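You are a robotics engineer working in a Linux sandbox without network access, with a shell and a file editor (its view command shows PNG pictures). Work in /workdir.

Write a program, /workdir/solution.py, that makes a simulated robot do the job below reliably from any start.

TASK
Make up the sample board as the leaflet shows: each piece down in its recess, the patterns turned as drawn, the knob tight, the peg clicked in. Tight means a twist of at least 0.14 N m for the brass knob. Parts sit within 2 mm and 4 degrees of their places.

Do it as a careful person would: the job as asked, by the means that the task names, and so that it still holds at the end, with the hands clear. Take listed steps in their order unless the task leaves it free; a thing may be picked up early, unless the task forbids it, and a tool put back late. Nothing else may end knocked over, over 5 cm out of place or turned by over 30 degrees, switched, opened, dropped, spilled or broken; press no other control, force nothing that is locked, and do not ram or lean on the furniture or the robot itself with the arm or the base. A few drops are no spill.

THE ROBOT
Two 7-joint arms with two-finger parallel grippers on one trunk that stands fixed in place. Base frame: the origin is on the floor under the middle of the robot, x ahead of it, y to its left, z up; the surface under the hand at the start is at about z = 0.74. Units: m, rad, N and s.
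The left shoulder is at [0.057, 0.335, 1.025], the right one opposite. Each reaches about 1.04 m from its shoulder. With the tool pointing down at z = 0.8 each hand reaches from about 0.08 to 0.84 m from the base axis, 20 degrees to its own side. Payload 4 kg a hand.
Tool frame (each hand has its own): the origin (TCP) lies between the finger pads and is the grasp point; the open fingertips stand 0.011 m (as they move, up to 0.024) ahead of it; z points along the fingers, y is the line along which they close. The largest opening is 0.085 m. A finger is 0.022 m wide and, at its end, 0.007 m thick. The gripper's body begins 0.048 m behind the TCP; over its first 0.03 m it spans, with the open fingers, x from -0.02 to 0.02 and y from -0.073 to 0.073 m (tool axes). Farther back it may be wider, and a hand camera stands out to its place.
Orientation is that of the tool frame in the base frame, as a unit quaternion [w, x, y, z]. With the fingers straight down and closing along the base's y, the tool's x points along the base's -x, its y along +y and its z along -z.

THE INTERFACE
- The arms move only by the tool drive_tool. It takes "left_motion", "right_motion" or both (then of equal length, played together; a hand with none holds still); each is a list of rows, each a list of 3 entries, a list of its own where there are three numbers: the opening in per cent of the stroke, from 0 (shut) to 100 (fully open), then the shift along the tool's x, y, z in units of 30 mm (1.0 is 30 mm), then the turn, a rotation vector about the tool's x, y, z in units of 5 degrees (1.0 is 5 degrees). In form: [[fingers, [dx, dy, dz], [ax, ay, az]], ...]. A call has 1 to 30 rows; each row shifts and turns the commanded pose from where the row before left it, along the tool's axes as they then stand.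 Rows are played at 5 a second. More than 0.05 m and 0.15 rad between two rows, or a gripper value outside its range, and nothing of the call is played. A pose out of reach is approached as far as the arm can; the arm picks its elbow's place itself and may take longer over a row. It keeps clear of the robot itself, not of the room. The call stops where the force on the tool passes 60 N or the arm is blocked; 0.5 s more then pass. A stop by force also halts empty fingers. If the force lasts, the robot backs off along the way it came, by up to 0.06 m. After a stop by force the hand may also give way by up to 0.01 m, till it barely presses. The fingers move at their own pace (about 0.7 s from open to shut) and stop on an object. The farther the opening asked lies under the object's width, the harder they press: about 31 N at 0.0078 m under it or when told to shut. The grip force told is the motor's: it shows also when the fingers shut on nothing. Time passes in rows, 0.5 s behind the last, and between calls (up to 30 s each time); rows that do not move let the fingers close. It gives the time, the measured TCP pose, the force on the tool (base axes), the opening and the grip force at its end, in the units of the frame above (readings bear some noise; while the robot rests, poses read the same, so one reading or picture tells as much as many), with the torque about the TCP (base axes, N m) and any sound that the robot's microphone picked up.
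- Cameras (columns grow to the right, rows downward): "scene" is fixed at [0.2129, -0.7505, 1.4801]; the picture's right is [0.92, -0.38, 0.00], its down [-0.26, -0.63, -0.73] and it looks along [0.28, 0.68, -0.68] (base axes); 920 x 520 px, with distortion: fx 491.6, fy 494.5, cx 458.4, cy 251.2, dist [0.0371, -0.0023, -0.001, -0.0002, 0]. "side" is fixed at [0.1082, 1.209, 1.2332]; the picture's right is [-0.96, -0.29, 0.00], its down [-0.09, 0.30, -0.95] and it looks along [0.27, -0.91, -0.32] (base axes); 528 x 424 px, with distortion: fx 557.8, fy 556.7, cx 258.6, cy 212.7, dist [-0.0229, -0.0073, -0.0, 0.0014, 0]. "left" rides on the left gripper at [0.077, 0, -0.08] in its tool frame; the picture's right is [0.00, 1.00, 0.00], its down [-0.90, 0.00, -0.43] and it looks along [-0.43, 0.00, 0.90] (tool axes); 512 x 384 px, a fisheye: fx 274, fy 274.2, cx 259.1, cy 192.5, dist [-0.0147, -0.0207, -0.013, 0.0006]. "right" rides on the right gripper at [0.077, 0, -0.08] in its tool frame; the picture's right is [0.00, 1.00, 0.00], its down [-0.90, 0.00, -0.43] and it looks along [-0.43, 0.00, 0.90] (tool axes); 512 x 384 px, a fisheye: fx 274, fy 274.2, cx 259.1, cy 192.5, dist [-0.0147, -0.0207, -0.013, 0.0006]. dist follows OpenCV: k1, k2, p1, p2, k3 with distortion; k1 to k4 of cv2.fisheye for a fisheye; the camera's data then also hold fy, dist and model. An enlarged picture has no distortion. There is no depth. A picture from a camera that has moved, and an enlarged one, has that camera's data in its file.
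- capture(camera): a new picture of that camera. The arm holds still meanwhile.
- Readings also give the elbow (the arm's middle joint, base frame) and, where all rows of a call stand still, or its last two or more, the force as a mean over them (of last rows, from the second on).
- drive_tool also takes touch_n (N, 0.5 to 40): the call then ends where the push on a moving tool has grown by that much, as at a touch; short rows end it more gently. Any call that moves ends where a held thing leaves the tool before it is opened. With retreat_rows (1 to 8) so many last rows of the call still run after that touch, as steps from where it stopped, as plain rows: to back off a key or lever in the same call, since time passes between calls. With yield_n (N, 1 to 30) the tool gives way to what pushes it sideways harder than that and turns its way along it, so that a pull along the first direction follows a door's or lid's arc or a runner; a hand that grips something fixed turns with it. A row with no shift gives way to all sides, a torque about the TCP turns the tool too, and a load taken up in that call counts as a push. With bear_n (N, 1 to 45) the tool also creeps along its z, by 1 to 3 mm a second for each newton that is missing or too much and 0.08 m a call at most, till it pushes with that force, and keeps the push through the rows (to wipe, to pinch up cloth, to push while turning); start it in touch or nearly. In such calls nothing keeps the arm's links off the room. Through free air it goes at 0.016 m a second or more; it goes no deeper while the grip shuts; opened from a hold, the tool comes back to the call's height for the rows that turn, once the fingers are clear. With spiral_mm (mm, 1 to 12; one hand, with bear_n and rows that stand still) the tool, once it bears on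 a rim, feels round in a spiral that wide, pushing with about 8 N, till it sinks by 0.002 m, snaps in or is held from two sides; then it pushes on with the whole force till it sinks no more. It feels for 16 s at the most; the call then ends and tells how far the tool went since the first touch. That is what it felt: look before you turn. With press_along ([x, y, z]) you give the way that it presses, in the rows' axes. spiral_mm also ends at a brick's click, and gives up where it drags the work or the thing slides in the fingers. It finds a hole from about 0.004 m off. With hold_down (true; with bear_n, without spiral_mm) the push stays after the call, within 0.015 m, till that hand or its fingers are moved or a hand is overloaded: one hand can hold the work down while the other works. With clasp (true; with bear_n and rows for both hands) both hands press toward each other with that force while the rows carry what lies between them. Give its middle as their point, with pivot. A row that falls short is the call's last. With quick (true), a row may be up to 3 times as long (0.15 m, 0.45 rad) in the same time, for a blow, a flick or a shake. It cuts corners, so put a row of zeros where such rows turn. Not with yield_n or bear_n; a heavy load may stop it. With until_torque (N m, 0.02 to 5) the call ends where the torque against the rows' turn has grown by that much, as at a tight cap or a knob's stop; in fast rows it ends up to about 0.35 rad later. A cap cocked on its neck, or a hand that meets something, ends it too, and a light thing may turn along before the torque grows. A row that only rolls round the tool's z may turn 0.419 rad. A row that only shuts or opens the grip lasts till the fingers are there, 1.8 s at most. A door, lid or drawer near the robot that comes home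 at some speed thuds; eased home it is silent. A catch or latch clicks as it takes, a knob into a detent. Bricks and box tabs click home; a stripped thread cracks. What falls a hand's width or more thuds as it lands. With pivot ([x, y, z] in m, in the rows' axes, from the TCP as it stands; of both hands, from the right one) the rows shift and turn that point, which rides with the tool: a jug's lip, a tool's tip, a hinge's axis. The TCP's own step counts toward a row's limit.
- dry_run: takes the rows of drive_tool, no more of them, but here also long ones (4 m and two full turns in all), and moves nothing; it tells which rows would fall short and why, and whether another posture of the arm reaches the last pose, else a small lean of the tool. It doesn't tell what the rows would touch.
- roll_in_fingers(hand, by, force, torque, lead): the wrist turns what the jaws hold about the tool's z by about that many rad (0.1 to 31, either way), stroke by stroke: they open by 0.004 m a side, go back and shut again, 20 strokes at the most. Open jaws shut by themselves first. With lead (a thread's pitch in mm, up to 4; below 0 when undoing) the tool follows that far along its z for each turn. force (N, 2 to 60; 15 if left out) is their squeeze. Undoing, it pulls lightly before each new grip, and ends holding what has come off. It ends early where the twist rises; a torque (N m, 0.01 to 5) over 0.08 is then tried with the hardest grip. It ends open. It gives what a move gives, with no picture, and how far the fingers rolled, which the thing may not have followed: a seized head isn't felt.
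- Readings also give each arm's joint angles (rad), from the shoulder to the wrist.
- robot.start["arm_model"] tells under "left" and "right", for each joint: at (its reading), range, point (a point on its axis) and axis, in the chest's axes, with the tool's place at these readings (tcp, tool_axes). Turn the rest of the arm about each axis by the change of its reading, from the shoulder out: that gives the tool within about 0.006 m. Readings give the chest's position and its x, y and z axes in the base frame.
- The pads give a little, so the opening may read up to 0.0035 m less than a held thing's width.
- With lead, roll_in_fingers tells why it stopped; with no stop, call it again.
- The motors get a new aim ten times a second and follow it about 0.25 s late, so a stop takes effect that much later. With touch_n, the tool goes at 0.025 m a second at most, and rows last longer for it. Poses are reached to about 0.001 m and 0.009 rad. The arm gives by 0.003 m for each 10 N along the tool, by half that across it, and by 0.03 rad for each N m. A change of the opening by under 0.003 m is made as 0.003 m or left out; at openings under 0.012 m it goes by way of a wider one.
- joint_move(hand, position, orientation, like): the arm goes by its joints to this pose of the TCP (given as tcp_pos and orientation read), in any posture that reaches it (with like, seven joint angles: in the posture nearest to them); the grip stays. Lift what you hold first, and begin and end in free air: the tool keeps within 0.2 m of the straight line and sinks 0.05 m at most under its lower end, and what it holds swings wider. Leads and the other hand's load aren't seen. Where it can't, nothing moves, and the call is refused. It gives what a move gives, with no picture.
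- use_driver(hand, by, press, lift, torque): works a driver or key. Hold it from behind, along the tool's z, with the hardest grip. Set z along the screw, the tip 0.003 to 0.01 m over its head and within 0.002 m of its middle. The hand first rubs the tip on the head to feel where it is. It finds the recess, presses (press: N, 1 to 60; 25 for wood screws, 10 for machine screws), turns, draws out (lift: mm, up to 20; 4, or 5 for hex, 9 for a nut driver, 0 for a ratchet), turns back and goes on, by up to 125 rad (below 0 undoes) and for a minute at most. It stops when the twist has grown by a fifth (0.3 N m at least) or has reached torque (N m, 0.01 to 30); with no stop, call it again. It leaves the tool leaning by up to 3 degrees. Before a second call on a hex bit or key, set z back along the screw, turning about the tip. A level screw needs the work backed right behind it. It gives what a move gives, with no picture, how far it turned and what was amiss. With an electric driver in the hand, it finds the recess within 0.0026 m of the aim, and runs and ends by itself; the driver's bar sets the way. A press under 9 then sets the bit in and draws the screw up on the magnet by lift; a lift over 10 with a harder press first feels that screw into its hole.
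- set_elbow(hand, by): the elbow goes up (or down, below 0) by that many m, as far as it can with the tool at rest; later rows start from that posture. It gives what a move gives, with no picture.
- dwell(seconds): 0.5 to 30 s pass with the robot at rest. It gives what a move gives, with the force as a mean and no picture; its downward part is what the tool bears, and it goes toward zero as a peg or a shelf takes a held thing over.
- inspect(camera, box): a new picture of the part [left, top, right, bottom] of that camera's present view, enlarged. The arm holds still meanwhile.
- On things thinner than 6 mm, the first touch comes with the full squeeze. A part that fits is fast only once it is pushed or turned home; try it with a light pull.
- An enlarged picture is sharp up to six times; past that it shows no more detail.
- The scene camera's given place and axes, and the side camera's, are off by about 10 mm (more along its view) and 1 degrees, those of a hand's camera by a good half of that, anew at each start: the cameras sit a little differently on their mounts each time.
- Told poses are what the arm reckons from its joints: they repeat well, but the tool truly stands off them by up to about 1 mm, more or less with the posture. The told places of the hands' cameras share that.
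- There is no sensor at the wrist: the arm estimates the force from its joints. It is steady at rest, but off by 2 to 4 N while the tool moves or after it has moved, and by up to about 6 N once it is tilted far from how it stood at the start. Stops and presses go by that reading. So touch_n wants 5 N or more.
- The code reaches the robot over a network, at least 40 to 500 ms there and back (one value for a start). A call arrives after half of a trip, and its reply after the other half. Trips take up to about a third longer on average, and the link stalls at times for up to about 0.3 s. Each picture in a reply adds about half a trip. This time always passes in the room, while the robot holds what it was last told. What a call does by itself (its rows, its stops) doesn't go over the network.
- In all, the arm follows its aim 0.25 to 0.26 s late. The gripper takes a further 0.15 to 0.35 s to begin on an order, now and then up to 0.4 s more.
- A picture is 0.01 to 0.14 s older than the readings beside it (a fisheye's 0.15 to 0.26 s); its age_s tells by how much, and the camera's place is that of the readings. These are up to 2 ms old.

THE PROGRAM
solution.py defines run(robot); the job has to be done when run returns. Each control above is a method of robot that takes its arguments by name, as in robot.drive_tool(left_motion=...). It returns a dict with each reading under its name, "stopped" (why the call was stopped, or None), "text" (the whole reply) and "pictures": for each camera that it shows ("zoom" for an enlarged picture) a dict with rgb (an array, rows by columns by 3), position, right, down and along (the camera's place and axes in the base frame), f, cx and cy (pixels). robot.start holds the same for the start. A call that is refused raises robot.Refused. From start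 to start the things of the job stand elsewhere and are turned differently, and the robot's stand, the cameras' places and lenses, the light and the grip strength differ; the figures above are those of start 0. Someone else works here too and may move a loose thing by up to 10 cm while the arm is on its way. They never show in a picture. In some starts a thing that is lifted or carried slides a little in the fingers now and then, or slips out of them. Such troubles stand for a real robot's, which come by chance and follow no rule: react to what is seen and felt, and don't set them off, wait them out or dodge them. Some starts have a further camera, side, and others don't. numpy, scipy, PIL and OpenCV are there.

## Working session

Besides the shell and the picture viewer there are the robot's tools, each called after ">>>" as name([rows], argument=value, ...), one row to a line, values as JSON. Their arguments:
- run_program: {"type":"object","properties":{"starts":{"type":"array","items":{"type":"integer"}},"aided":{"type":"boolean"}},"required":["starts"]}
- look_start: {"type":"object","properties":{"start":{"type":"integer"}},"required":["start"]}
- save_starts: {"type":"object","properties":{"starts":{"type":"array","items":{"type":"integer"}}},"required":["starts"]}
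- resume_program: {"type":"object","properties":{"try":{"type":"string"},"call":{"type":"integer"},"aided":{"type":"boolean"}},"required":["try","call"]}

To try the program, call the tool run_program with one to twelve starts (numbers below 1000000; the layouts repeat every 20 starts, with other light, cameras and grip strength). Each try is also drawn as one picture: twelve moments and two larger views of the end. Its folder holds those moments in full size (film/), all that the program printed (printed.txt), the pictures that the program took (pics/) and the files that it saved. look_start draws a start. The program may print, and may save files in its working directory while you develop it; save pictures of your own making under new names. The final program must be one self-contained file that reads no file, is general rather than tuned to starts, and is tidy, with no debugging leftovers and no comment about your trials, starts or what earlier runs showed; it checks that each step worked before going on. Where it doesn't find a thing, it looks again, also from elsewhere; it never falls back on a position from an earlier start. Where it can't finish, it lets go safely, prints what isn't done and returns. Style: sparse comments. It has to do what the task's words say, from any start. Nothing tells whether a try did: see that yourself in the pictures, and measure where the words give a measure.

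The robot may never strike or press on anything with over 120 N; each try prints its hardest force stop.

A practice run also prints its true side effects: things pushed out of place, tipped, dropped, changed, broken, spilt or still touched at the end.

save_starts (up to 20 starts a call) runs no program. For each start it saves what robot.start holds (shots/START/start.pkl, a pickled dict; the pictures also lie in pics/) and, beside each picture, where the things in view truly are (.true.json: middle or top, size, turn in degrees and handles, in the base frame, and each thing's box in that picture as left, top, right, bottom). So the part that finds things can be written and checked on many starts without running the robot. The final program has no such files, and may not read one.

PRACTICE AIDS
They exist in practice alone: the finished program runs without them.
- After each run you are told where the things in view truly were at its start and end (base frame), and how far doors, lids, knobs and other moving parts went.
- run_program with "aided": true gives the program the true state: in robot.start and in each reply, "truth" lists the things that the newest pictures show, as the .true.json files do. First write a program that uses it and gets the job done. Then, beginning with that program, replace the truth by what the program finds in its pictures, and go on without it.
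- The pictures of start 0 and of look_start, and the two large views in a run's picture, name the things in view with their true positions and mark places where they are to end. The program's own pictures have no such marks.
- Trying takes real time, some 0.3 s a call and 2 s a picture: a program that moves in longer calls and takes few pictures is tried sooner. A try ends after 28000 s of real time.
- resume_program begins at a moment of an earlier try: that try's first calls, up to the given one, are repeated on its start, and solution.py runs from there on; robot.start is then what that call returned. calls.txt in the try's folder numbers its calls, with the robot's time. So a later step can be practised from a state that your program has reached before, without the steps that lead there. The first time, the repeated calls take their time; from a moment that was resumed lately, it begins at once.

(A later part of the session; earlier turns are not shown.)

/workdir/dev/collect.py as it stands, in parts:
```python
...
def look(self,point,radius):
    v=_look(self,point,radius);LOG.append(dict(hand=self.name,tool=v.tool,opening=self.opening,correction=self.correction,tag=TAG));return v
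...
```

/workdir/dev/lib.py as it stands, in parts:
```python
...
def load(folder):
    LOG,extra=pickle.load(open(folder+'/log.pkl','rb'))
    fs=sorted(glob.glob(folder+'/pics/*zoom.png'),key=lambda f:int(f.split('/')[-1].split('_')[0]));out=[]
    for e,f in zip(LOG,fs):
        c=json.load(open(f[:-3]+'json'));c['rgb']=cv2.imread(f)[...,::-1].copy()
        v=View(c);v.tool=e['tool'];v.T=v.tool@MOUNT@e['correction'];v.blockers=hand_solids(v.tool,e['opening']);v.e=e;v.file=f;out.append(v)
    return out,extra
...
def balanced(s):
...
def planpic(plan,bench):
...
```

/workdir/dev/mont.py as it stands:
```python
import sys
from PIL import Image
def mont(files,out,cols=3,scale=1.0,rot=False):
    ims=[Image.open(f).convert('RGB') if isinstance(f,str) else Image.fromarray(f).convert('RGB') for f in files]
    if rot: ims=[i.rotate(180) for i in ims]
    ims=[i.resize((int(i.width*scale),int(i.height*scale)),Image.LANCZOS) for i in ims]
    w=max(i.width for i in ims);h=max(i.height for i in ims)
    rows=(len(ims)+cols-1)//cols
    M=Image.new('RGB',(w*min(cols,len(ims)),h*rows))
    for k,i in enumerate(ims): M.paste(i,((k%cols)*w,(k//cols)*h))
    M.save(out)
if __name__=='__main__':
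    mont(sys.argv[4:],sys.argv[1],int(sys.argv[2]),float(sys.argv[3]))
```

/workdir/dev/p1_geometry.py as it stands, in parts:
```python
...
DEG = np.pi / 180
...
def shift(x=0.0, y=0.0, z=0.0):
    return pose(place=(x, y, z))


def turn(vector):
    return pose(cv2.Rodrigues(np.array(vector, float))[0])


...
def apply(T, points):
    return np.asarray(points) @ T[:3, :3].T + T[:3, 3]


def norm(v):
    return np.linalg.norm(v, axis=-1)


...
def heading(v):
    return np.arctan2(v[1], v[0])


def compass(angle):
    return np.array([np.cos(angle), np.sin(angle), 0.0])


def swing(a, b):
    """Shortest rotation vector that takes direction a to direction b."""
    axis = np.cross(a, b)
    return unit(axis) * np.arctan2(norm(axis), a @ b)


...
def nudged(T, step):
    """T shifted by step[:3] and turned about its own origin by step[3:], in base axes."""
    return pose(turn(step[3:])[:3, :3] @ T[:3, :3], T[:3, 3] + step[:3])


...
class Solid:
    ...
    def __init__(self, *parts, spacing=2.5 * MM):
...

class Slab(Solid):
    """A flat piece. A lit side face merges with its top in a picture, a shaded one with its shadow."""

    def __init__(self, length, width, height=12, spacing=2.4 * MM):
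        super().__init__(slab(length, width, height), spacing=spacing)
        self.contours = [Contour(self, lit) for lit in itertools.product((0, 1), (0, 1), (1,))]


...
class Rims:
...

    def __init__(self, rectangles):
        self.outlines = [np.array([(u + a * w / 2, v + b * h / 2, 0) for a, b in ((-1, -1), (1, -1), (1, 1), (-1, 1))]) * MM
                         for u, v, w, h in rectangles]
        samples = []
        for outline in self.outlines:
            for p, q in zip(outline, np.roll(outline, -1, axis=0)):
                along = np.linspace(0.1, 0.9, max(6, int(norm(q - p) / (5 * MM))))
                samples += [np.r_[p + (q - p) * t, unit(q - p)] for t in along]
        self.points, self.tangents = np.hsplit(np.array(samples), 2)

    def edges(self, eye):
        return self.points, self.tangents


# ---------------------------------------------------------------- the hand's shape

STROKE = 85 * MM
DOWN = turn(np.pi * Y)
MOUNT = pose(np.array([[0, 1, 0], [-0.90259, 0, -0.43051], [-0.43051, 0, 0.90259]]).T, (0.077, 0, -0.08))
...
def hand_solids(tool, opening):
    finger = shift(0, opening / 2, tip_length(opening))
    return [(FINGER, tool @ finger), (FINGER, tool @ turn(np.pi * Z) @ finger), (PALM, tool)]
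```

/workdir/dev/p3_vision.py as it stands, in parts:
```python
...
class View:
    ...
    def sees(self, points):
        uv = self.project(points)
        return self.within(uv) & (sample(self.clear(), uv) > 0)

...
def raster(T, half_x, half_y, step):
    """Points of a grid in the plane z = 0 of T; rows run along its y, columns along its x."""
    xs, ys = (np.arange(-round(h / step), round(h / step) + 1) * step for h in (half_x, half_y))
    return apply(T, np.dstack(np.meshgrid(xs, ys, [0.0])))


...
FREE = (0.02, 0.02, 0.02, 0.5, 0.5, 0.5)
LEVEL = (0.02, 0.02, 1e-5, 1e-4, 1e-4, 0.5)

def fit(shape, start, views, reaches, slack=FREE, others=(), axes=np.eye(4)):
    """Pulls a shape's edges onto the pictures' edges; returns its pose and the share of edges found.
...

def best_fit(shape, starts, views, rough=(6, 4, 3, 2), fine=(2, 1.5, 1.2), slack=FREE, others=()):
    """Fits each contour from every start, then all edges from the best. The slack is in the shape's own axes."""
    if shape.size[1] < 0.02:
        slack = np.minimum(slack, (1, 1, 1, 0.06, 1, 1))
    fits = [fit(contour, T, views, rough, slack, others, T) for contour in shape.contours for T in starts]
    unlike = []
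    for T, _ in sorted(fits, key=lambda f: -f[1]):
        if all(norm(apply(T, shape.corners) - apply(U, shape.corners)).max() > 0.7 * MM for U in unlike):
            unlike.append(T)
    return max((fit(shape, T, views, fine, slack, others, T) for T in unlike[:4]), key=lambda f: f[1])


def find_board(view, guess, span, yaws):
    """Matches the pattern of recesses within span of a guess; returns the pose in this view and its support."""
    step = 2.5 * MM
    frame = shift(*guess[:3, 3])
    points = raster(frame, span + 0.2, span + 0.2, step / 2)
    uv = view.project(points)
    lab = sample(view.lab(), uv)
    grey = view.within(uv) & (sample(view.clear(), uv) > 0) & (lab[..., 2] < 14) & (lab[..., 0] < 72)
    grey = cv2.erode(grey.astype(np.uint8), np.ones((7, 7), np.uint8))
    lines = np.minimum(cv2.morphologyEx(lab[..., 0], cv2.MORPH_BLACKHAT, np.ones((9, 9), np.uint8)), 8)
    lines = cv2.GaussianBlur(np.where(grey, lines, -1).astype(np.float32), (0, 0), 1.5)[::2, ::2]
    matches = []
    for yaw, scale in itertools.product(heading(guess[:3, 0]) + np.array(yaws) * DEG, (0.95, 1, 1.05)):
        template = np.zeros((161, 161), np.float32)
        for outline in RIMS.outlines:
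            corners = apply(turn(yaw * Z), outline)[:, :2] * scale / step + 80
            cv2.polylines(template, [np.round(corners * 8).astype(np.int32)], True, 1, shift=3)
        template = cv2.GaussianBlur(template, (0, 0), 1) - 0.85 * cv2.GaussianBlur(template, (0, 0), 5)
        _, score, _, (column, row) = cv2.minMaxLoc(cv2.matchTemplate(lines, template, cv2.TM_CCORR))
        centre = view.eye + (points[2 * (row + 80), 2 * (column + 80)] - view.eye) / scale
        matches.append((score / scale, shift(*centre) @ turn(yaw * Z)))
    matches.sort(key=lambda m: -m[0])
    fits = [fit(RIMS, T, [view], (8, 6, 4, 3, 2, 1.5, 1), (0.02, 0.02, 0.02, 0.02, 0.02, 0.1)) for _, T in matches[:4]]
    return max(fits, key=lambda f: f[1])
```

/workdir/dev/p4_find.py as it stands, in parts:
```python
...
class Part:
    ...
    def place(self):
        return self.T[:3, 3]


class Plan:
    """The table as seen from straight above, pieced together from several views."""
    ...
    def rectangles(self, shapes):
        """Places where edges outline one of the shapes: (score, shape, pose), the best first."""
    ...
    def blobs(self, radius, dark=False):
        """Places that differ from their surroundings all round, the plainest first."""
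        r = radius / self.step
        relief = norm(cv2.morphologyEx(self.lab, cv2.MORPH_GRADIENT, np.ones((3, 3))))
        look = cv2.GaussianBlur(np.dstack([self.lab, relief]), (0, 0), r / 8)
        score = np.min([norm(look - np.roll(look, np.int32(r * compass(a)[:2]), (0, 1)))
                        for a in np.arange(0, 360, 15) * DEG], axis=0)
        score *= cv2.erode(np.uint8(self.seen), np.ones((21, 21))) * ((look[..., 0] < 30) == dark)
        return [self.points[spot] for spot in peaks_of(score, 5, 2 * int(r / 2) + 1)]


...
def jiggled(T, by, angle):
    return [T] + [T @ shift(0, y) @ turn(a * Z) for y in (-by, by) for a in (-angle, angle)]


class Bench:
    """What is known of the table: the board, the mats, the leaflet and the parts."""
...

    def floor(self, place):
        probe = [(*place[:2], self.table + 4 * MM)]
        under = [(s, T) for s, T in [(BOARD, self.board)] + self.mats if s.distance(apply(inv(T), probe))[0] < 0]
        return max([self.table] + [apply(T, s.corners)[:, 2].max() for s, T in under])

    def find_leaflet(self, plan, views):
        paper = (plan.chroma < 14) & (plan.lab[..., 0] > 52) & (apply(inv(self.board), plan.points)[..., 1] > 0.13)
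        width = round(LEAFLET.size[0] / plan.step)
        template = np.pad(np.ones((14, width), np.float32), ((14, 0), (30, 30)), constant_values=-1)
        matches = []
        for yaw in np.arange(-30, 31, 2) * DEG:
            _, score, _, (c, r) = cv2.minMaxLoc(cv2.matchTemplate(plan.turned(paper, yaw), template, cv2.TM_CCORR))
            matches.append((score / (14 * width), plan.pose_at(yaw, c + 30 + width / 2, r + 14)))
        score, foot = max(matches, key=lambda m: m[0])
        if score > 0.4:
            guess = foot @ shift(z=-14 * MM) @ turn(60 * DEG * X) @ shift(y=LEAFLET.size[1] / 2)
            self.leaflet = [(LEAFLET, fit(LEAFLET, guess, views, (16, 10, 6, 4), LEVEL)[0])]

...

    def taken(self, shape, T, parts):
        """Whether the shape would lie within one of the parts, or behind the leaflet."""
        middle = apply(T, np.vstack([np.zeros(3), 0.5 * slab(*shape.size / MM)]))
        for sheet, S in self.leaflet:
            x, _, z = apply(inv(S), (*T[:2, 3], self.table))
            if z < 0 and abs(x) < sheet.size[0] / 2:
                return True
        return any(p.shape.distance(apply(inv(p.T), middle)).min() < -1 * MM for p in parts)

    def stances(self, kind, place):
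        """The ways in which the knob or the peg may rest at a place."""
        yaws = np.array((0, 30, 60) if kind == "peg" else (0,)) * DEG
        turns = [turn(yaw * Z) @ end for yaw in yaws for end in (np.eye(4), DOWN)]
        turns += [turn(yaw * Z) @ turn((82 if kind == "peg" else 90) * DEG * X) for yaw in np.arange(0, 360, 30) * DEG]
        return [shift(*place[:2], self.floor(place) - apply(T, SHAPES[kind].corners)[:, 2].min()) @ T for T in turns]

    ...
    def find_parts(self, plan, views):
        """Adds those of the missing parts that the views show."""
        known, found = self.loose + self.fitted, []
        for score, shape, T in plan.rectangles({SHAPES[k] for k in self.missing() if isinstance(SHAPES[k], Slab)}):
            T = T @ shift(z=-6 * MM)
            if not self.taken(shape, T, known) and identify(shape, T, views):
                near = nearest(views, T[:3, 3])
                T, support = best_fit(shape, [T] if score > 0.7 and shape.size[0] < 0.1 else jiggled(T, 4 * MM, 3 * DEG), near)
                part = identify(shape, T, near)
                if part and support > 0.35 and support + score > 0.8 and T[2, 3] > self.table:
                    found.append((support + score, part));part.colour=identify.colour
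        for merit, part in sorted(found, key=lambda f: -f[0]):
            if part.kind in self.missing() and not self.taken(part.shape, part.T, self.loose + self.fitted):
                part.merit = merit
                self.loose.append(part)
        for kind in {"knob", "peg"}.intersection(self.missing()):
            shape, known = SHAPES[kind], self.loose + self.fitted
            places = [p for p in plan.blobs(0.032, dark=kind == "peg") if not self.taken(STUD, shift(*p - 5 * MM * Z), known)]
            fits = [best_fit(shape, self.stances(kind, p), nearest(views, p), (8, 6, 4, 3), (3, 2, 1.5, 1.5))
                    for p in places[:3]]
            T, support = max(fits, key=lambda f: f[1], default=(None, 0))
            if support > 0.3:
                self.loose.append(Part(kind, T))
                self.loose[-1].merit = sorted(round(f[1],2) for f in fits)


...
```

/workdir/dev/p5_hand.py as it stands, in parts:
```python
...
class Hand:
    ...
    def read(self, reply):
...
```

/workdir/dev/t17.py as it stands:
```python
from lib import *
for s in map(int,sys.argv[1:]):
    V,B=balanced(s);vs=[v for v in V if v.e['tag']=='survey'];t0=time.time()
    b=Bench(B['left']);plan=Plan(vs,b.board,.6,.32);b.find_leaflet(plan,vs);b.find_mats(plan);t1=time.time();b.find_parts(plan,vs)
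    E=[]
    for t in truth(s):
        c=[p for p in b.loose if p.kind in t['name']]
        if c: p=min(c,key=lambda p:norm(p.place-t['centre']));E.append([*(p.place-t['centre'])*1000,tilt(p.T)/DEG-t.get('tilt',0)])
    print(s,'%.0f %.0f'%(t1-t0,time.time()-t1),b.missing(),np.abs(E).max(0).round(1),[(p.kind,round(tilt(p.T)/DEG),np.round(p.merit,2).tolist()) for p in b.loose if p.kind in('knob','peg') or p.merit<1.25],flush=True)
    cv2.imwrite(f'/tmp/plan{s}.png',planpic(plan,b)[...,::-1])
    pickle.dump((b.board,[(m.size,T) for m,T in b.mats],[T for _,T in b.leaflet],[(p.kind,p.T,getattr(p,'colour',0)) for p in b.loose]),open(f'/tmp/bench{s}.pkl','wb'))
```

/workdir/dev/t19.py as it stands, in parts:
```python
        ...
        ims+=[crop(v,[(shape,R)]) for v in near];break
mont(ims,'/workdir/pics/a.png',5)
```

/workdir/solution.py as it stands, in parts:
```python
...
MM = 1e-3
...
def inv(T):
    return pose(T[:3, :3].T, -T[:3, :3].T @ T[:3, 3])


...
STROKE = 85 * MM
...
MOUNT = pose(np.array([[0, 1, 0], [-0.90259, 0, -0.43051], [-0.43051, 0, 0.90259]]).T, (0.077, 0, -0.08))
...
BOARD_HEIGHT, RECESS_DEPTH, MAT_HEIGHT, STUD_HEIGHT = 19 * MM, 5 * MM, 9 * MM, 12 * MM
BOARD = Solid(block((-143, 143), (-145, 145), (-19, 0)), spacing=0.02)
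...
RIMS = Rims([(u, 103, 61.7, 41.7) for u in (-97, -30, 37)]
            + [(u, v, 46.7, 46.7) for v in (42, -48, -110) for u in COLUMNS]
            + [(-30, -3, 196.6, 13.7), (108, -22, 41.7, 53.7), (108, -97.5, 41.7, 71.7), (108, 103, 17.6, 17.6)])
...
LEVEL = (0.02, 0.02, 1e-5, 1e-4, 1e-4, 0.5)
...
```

```bash
cd /workdir/dev && export OMP_NUM_THREADS=1 OPENBLAS_NUM_THREADS=1 && cat >> lib.py <<'E'
def bench(s):
    B,m,l,p=pickle.load(open(f'/tmp/bench{s}.pkl','rb'));b=Bench(B);b.mats=[(Slab(*z/MM,spacing=.01),T) for z,T in m];b.leaflet=[(LEAFLET,T) for T in l];b.loose=[Part(*q[:2]) for q in p];return b
E
cat > t21.py <<'E'
from lib import *
ims=[]
for s in (8,10,12,13,0,3):
    V,B=balanced(s);vs=[v for v in V if v.e['tag']=='survey'];b=bench(s);b.loose=[p for p in b.loose if p.kind!='knob']
    plan=Plan(vs,b.board,.6,.32);im=planpic(plan,b)
    P=[p for p in plan.blobs(.032) if not b.taken(STUD, shift(*p - 5 * MM * Z), b.loose)]
    for i,p in enumerate(P[:25]):
        u,v=(apply(inv(plan.frame),p)[:2]/plan.step+np.array(plan.seen.shape[::-1])//2).astype(int)
        cv2.circle(im,(u,len(im)-v),3,(0,255,0),-1);cv2.putText(im,str(i),(u+4,len(im)-v),0,.5,(0,90,0),2)
    ims.append(im)
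mont(ims,'/workdir/pics/a.png',2)
E
python3 t21.py
```

```text
(no output)
```

View /workdir/pics/a.png

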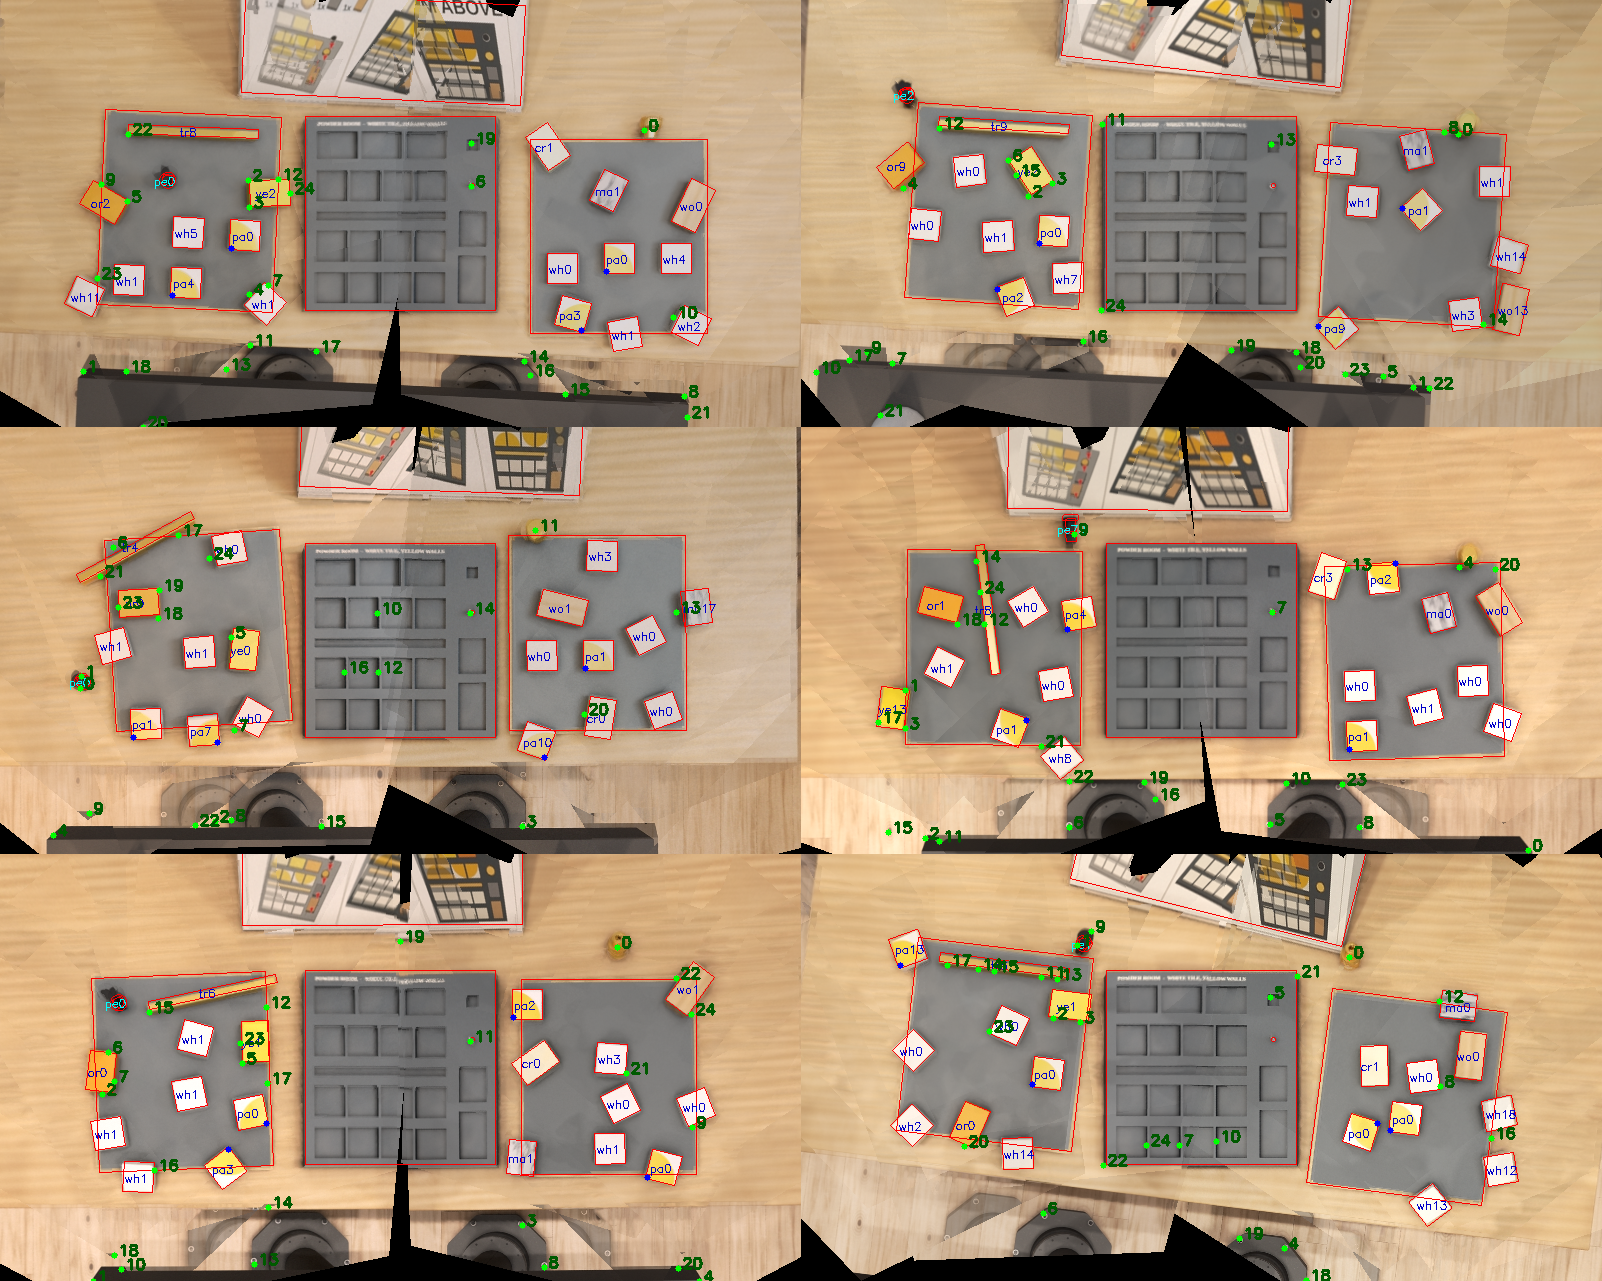

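```bash
cd /workdir/dev && export OMP_NUM_THREADS=1 OPENBLAS_NUM_THREADS=1 && python3 - <<'E'
s=open('p1_geometry.py').read()
s=s.replace('''

class Slab(Solid):''','''
    def heights(self, T, points):
        """The height of the upper surface over or under each point; 0 where there is none."""
        tops = []
        for planes in self.planes:
            planes = planes @ inv(T)
            level = points[:, :2] @ planes[:, :2].T + planes[:, 3]
            top = (-level / planes[:, 2].clip(1e-9))[:, planes[:, 2] > 0.01].min(1)
            tops.append(np.where((level + top[:, None] * planes[:, 2]).max(1) < 1e-4, top, 0))
        return np.max(tops, axis=0)


class Slab(Solid):''')
s=s.replace('''    def __init__(self, rectangles):
''','''    def __init__(self, rectangles):
        self.rectangles = np.array(rectangles) * MM
''').replace('''        return self.points, self.tangents


# ---''','''        return self.points, self.tangents

    def contain(self, points):
        return (np.abs(points[:, None, :2] - self.rectangles[:, :2]) < self.rectangles[:, 2:] / 2).all(2).any(1)


# ---''')
open('p1_geometry.py','w').write(s)
s=open('p3_vision.py').read()
a=s.index('def best_fit');b=s.index('def find_board')
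s=s[:a]+'''def best_fit(shape, starts, views, rough=(6, 4, 3), fine=(2, 1.5, 1.2), slack=FREE, others=()):
    """Fits each contour from every start and follows up the best few; returns a pose and its support."""
    def attempt(contour, T, reaches):
        along = turn(heading(T[:3, 0]) * Z)
        narrow = np.minimum(slack, (1, 1, 1, 0.05 if shape.size[1] < 0.02 else 1, 1, 1))
        return (*fit(contour, T, views, reaches, narrow, others, along), contour)

    fits = sorted((attempt(contour, T, rough) for contour in shape.contours for T in starts), key=lambda f: -f[1])
    fits = [attempt(contour, T, fine) for T, _, contour in fits[:4]]
    rated = [(T, (2 * support + fit(shape, T, views, fine[-1:], (1e-5,) * 6, others)[1]) / 3) for T, support, _ in fits]
    return max(rated, key=lambda f: f[1])


'''+s[b:]
s=s.replace("LEVEL = (","RESTING = (0.02, 0.02, 1 * MM, 0.02, 0.02, 0.5)\nLEVEL = (")
open('p3_vision.py','w').write(s)
s=open('p4_find.py').read()
a=s.index('    def floor');b=s.index('    def find_leaflet')
s=s[:a]+'''    def floor(self, points, parts=()):
        """The height of what lies under each point."""
        board = BOARD.heights(self.board, points) - RECESS_DEPTH * RIMS.contain(apply(inv(self.board), points))
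        others = [shape.heights(T, points) for shape, T in self.mats + [(p.shape, p.T) for p in parts]]
        return np.max([board] + others, axis=0).clip(self.table)

    def rests(self, shape, T, parts):
        """The poses in which a slab could lie still at about T."""
        under = raster(shift(*T[:3, 3]) @ turn(heading(T[:3, 0]) * Z), *(shape.size[:2] / 2 - 2 * MM), 2 * MM).reshape(-1, 3)
        under[:, 2] = self.floor(under, [p for p in parts if norm(p.place - T[:3, 3]) < 0.13])
        planes = ConvexHull(np.vstack([under, under * (1, 1, 0)])).equations
        planes = planes[planes[:, 2] > 0.5]
        probes = T[:3, 3] + np.array([0 * X] + [6 * MM * compass(a) for a in np.arange(0, 360, 45) * DEG])
        tops = -(probes[:, :2] @ planes[:, :2].T + planes[:, 3]) / planes[:, 2]
        poses = []
        for index in tops.argmin(1):
            up = planes[index, :3]
            if all(up @ P[:3, 2] < np.cos(4 * DEG) for P in poses):
                P = nudged(T, np.r_[0, 0, tops[0, index] + shape.size[2] / 2 / up[2] - T[2, 3], swing(T[:3, 2], up)])
                poses.append(P)
        return poses

    def settle(self, shape, guesses, views, parts):
        """The pose of a slab that lies near the guesses; one in which it could rest is preferred."""
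        T, support = best_fit(shape, guesses, views)
        resting = best_fit(shape, self.rests(shape, T, parts), views, (4, 3, 2), slack=RESTING)
        return resting if resting[1] > support - 0.12 else (T, support - 0.12)

'''+s[b:]
s=s.replace("best_fit(shape, [T] if score > 0.7 and shape.size[0] < 0.1 else jiggled(T, 4 * MM, 3 * DEG), near)","self.settle(shape, [T] if score > 0.7 and shape.size[0] < 0.1 else jiggled(T, 4 * MM, 3 * DEG), near, known)")
s=s.replace("self.floor(place) -","self.floor(place[None])[0] -")
s=s.replace("((look[..., 0] < 30) == dark)","(look[..., 0] < 30 if dark else look[..., 2] > 12)")
s=s.replace("if not self.taken(STUD, shift(*p - 5 * MM * Z), known)]","if not self.taken(STUD, shift(*p), known, 10 * MM)]")
s=s.replace("def taken(self, shape, T, parts):","def taken(self, shape, T, parts, margin=-1 * MM):").replace(".min() < -1 * MM for p in parts",".min() < margin for p in parts")
s=s.replace("sorted(round(f[1],2) for f in fits)","[round(f[1],2) for f in fits]").replace("support > 0.3:","support > 0.2:")
open('p4_find.py','w').write(s)
E
time (python3 t17.py $(seq 0 9) > /tmp/o1 & python3 t17.py $(seq 10 19) > /tmp/o2; wait); cat /tmp/o1 /tmp/o2 | sed 's/array//g'
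```

```text
0 2 21 [] [3.9 2.7 0.8 0.9] [('knob', 1, [0.46, 0.24, 0.22]), ('peg', 1, [0.41, 0.28, 0.3])]
1 2 16 [] [2.5 1.2 1.  1.1] [('knob', 1, [0.65, 0.24, 0.22]), ('peg', 0, [0.46, 0.29, 0.22])]
2 1 21 [] [1.6 2.1 1.6 2. ] [('knob', 1, [0.48, 0.25, 0.21]), ('peg', 1, [0.47, 0.32, 0.18])]
3 2 17 [] [2.1 1.1 1.3 1.1] [('knob', 0, [0.64, 0.17, 0.19]), ('peg', 2, [0.46, 0.23, 0.24])]
4 2 14 [] [1.7 1.4 1.8 1.9] [('wood', 18, 0.97), ('knob', 1, [0.53, 0.3, 0.24]), ('peg', 56, [0.43, 0.28, 0.26])]
5 2 20 [] [1.1 1.  1.3 2. ] [('knob', 4, [0.29, 0.22, 0.28]), ('peg', 0, [0.59, 0.31, 0.33])]
6 2 15 [] [1.2 1.  1.2 2.9] [('knob', 11, [0.5, 0.22, 0.22]), ('peg', 1, [0.54, 0.34, 0.23])]
7 1 13 [] [2.  1.1 1.4 1. ] [('knob', 99, [0.19, 0.37, 0.15]), ('peg', 1, [0.52, 0.26, 0.27])]
8 1 11 [] [2.1 0.9 0.7 2.4] [('knob', 90, [0.24, 0.16, 0.21]), ('peg', 0, [0.51, 0.26, 0.19])]
9 1 14 [] [2.4 1.  1.  1.6] [('marble', 18, 1.21), ('wood', 17, 1.17), ('knob', 1, [0.64, 0.24, 0.11]), ('peg', 1, [0.57, 0.22, 0.32])]
10 2 14 [] [2.7 1.2 2.1 1.8] [('wood', 13, 0.99), ('peg', 3, [0.42, 0.22, 0.23]), ('knob', 11, [0.21, 0.13, 0.17])]
11 1 17 [] [3.3 2.3 1.9 1. ] [('peg', 78, [0.39, 0.23, 0.26]), ('knob', 10, [0.53, 0.28, 0.23])]
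12 2 18 [] [1.8 1.1 1.1 3.2] [('marble', 16, 1.2), ('peg', 0, [0.55, 0.22, 0.25]), ('knob', 72, [0.27, 0.21, 0.25])]
13 2 16 [] [0.5 1.2 1.2 1.4] [('peg', 80, [0.5, 0.2, 0.26]), ('knob', 90, [0.27, 0.24, 0.16])]
14 2 20 [] [1.1 1.9 1.  1.8] [('peg', 0, [0.52, 0.32, 0.28]), ('knob', 1, [0.68, 0.22, 0.23])]
15 2 21 [] [1.6 1.6 2.9 2.2] [('peg', 0, [0.56, 0.28, 0.27]), ('knob', 2, [0.53, 0.21, 0.15])]
16 2 12 [] [1.4 1.4 1.2 0.9] [('marble', 16, 1.04), ('wood', 12, 1.03), ('peg', 1, [0.52, 0.22, 0.36]), ('knob', 1, [0.44, 0.19, 0.22])]
17 1 11 [] [2.8 2.7 0.9 2. ] [('patterned', 16, 1.16), ('peg', 0, [0.51, 0.18, 0.3]), ('knob', 2, [0.45, 0.26, 0.42])]
18 1 13 [] [0.7 0.8 1.2 1.2] [('peg', 0, [0.52, 0.26, 0.26]), ('knob', 1, [0.22, 0.45, 0.14])]
19 1 12 [] [1.1 0.7 1.4 3.6] [('peg', 82, [0.59, 0.29, 0.23]), ('knob', 1, [0.7, 0.24, 0.27])]
real	2m58.749s
user	5m43.769s
sys	0m1.430s
```

```bash
cd /workdir/dev && export OMP_NUM_THREADS=1 OPENBLAS_NUM_THREADS=1 && cat > t22.py <<'E'
from lib import *
R=[]
for s in range(20):
    V,B=balanced(s)
    for h in ('left','right'):
        vs=[]
        for v in V:
            if v.e['tag']=='cal' and v.e['hand']==h:
                v.T=v.tool@MOUNT@[w for w in V if w.e['hand']==h and w.e['tag']=='survey'][0].e['correction']
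                T,sup=fit(RIMS,B[h],[v],(4,3,2,1.5,1))
                v.T=inv(T)@v.T;v.tool=inv(T)@v.tool;v.blockers=hand_solids(v.tool,STROKE)
                if v.sees(np.array([(.108,.042,.012),(.108,.042,0)])).all():
                    S,sup=best_fit(STUD,[shift(.108,y) for y in(.040,.044,.047)],[v],(3,2,1.5),(1.5,1,1),LEVEL)
                    if sup>.4: R.append([*S[:2,3]*1000,sup])
R=np.array(R);print(len(R),np.median(R,0),R.std(0))
E
python3 t22.py; python3 - <<'E'
import sys;sys.path.insert(0,'/workdir/dev')
from lib import *
L=pickle.load(open('/workdir/runs/003_start0/out.pkl','rb'))+pickle.load(open('/workdir/runs/004_start0/out.pkl','rb'))
print([e['tag'] for e in L])
mont([e['pic']['rgb'] for e in L if e['tag'] in('stud','hole')],'/workdir/pics/a.png',3,.7)
E
```

```text
60 [108.46  42.11   0.66] [0.13 0.3  0.06]
['board', 'board', 'board', 'board', 'quad', 'quad', 'quad', 'quad', 'quad', 'quad', 'quad', 'quad', 'stud', 'hole', 'stud', 'hole', 'knob', 'knob', 'knob', 'leaf', 'leaf', 'leaf', 'peg', 'peg', 'peg', 'fingers', 'fingers', 'fingers']
```

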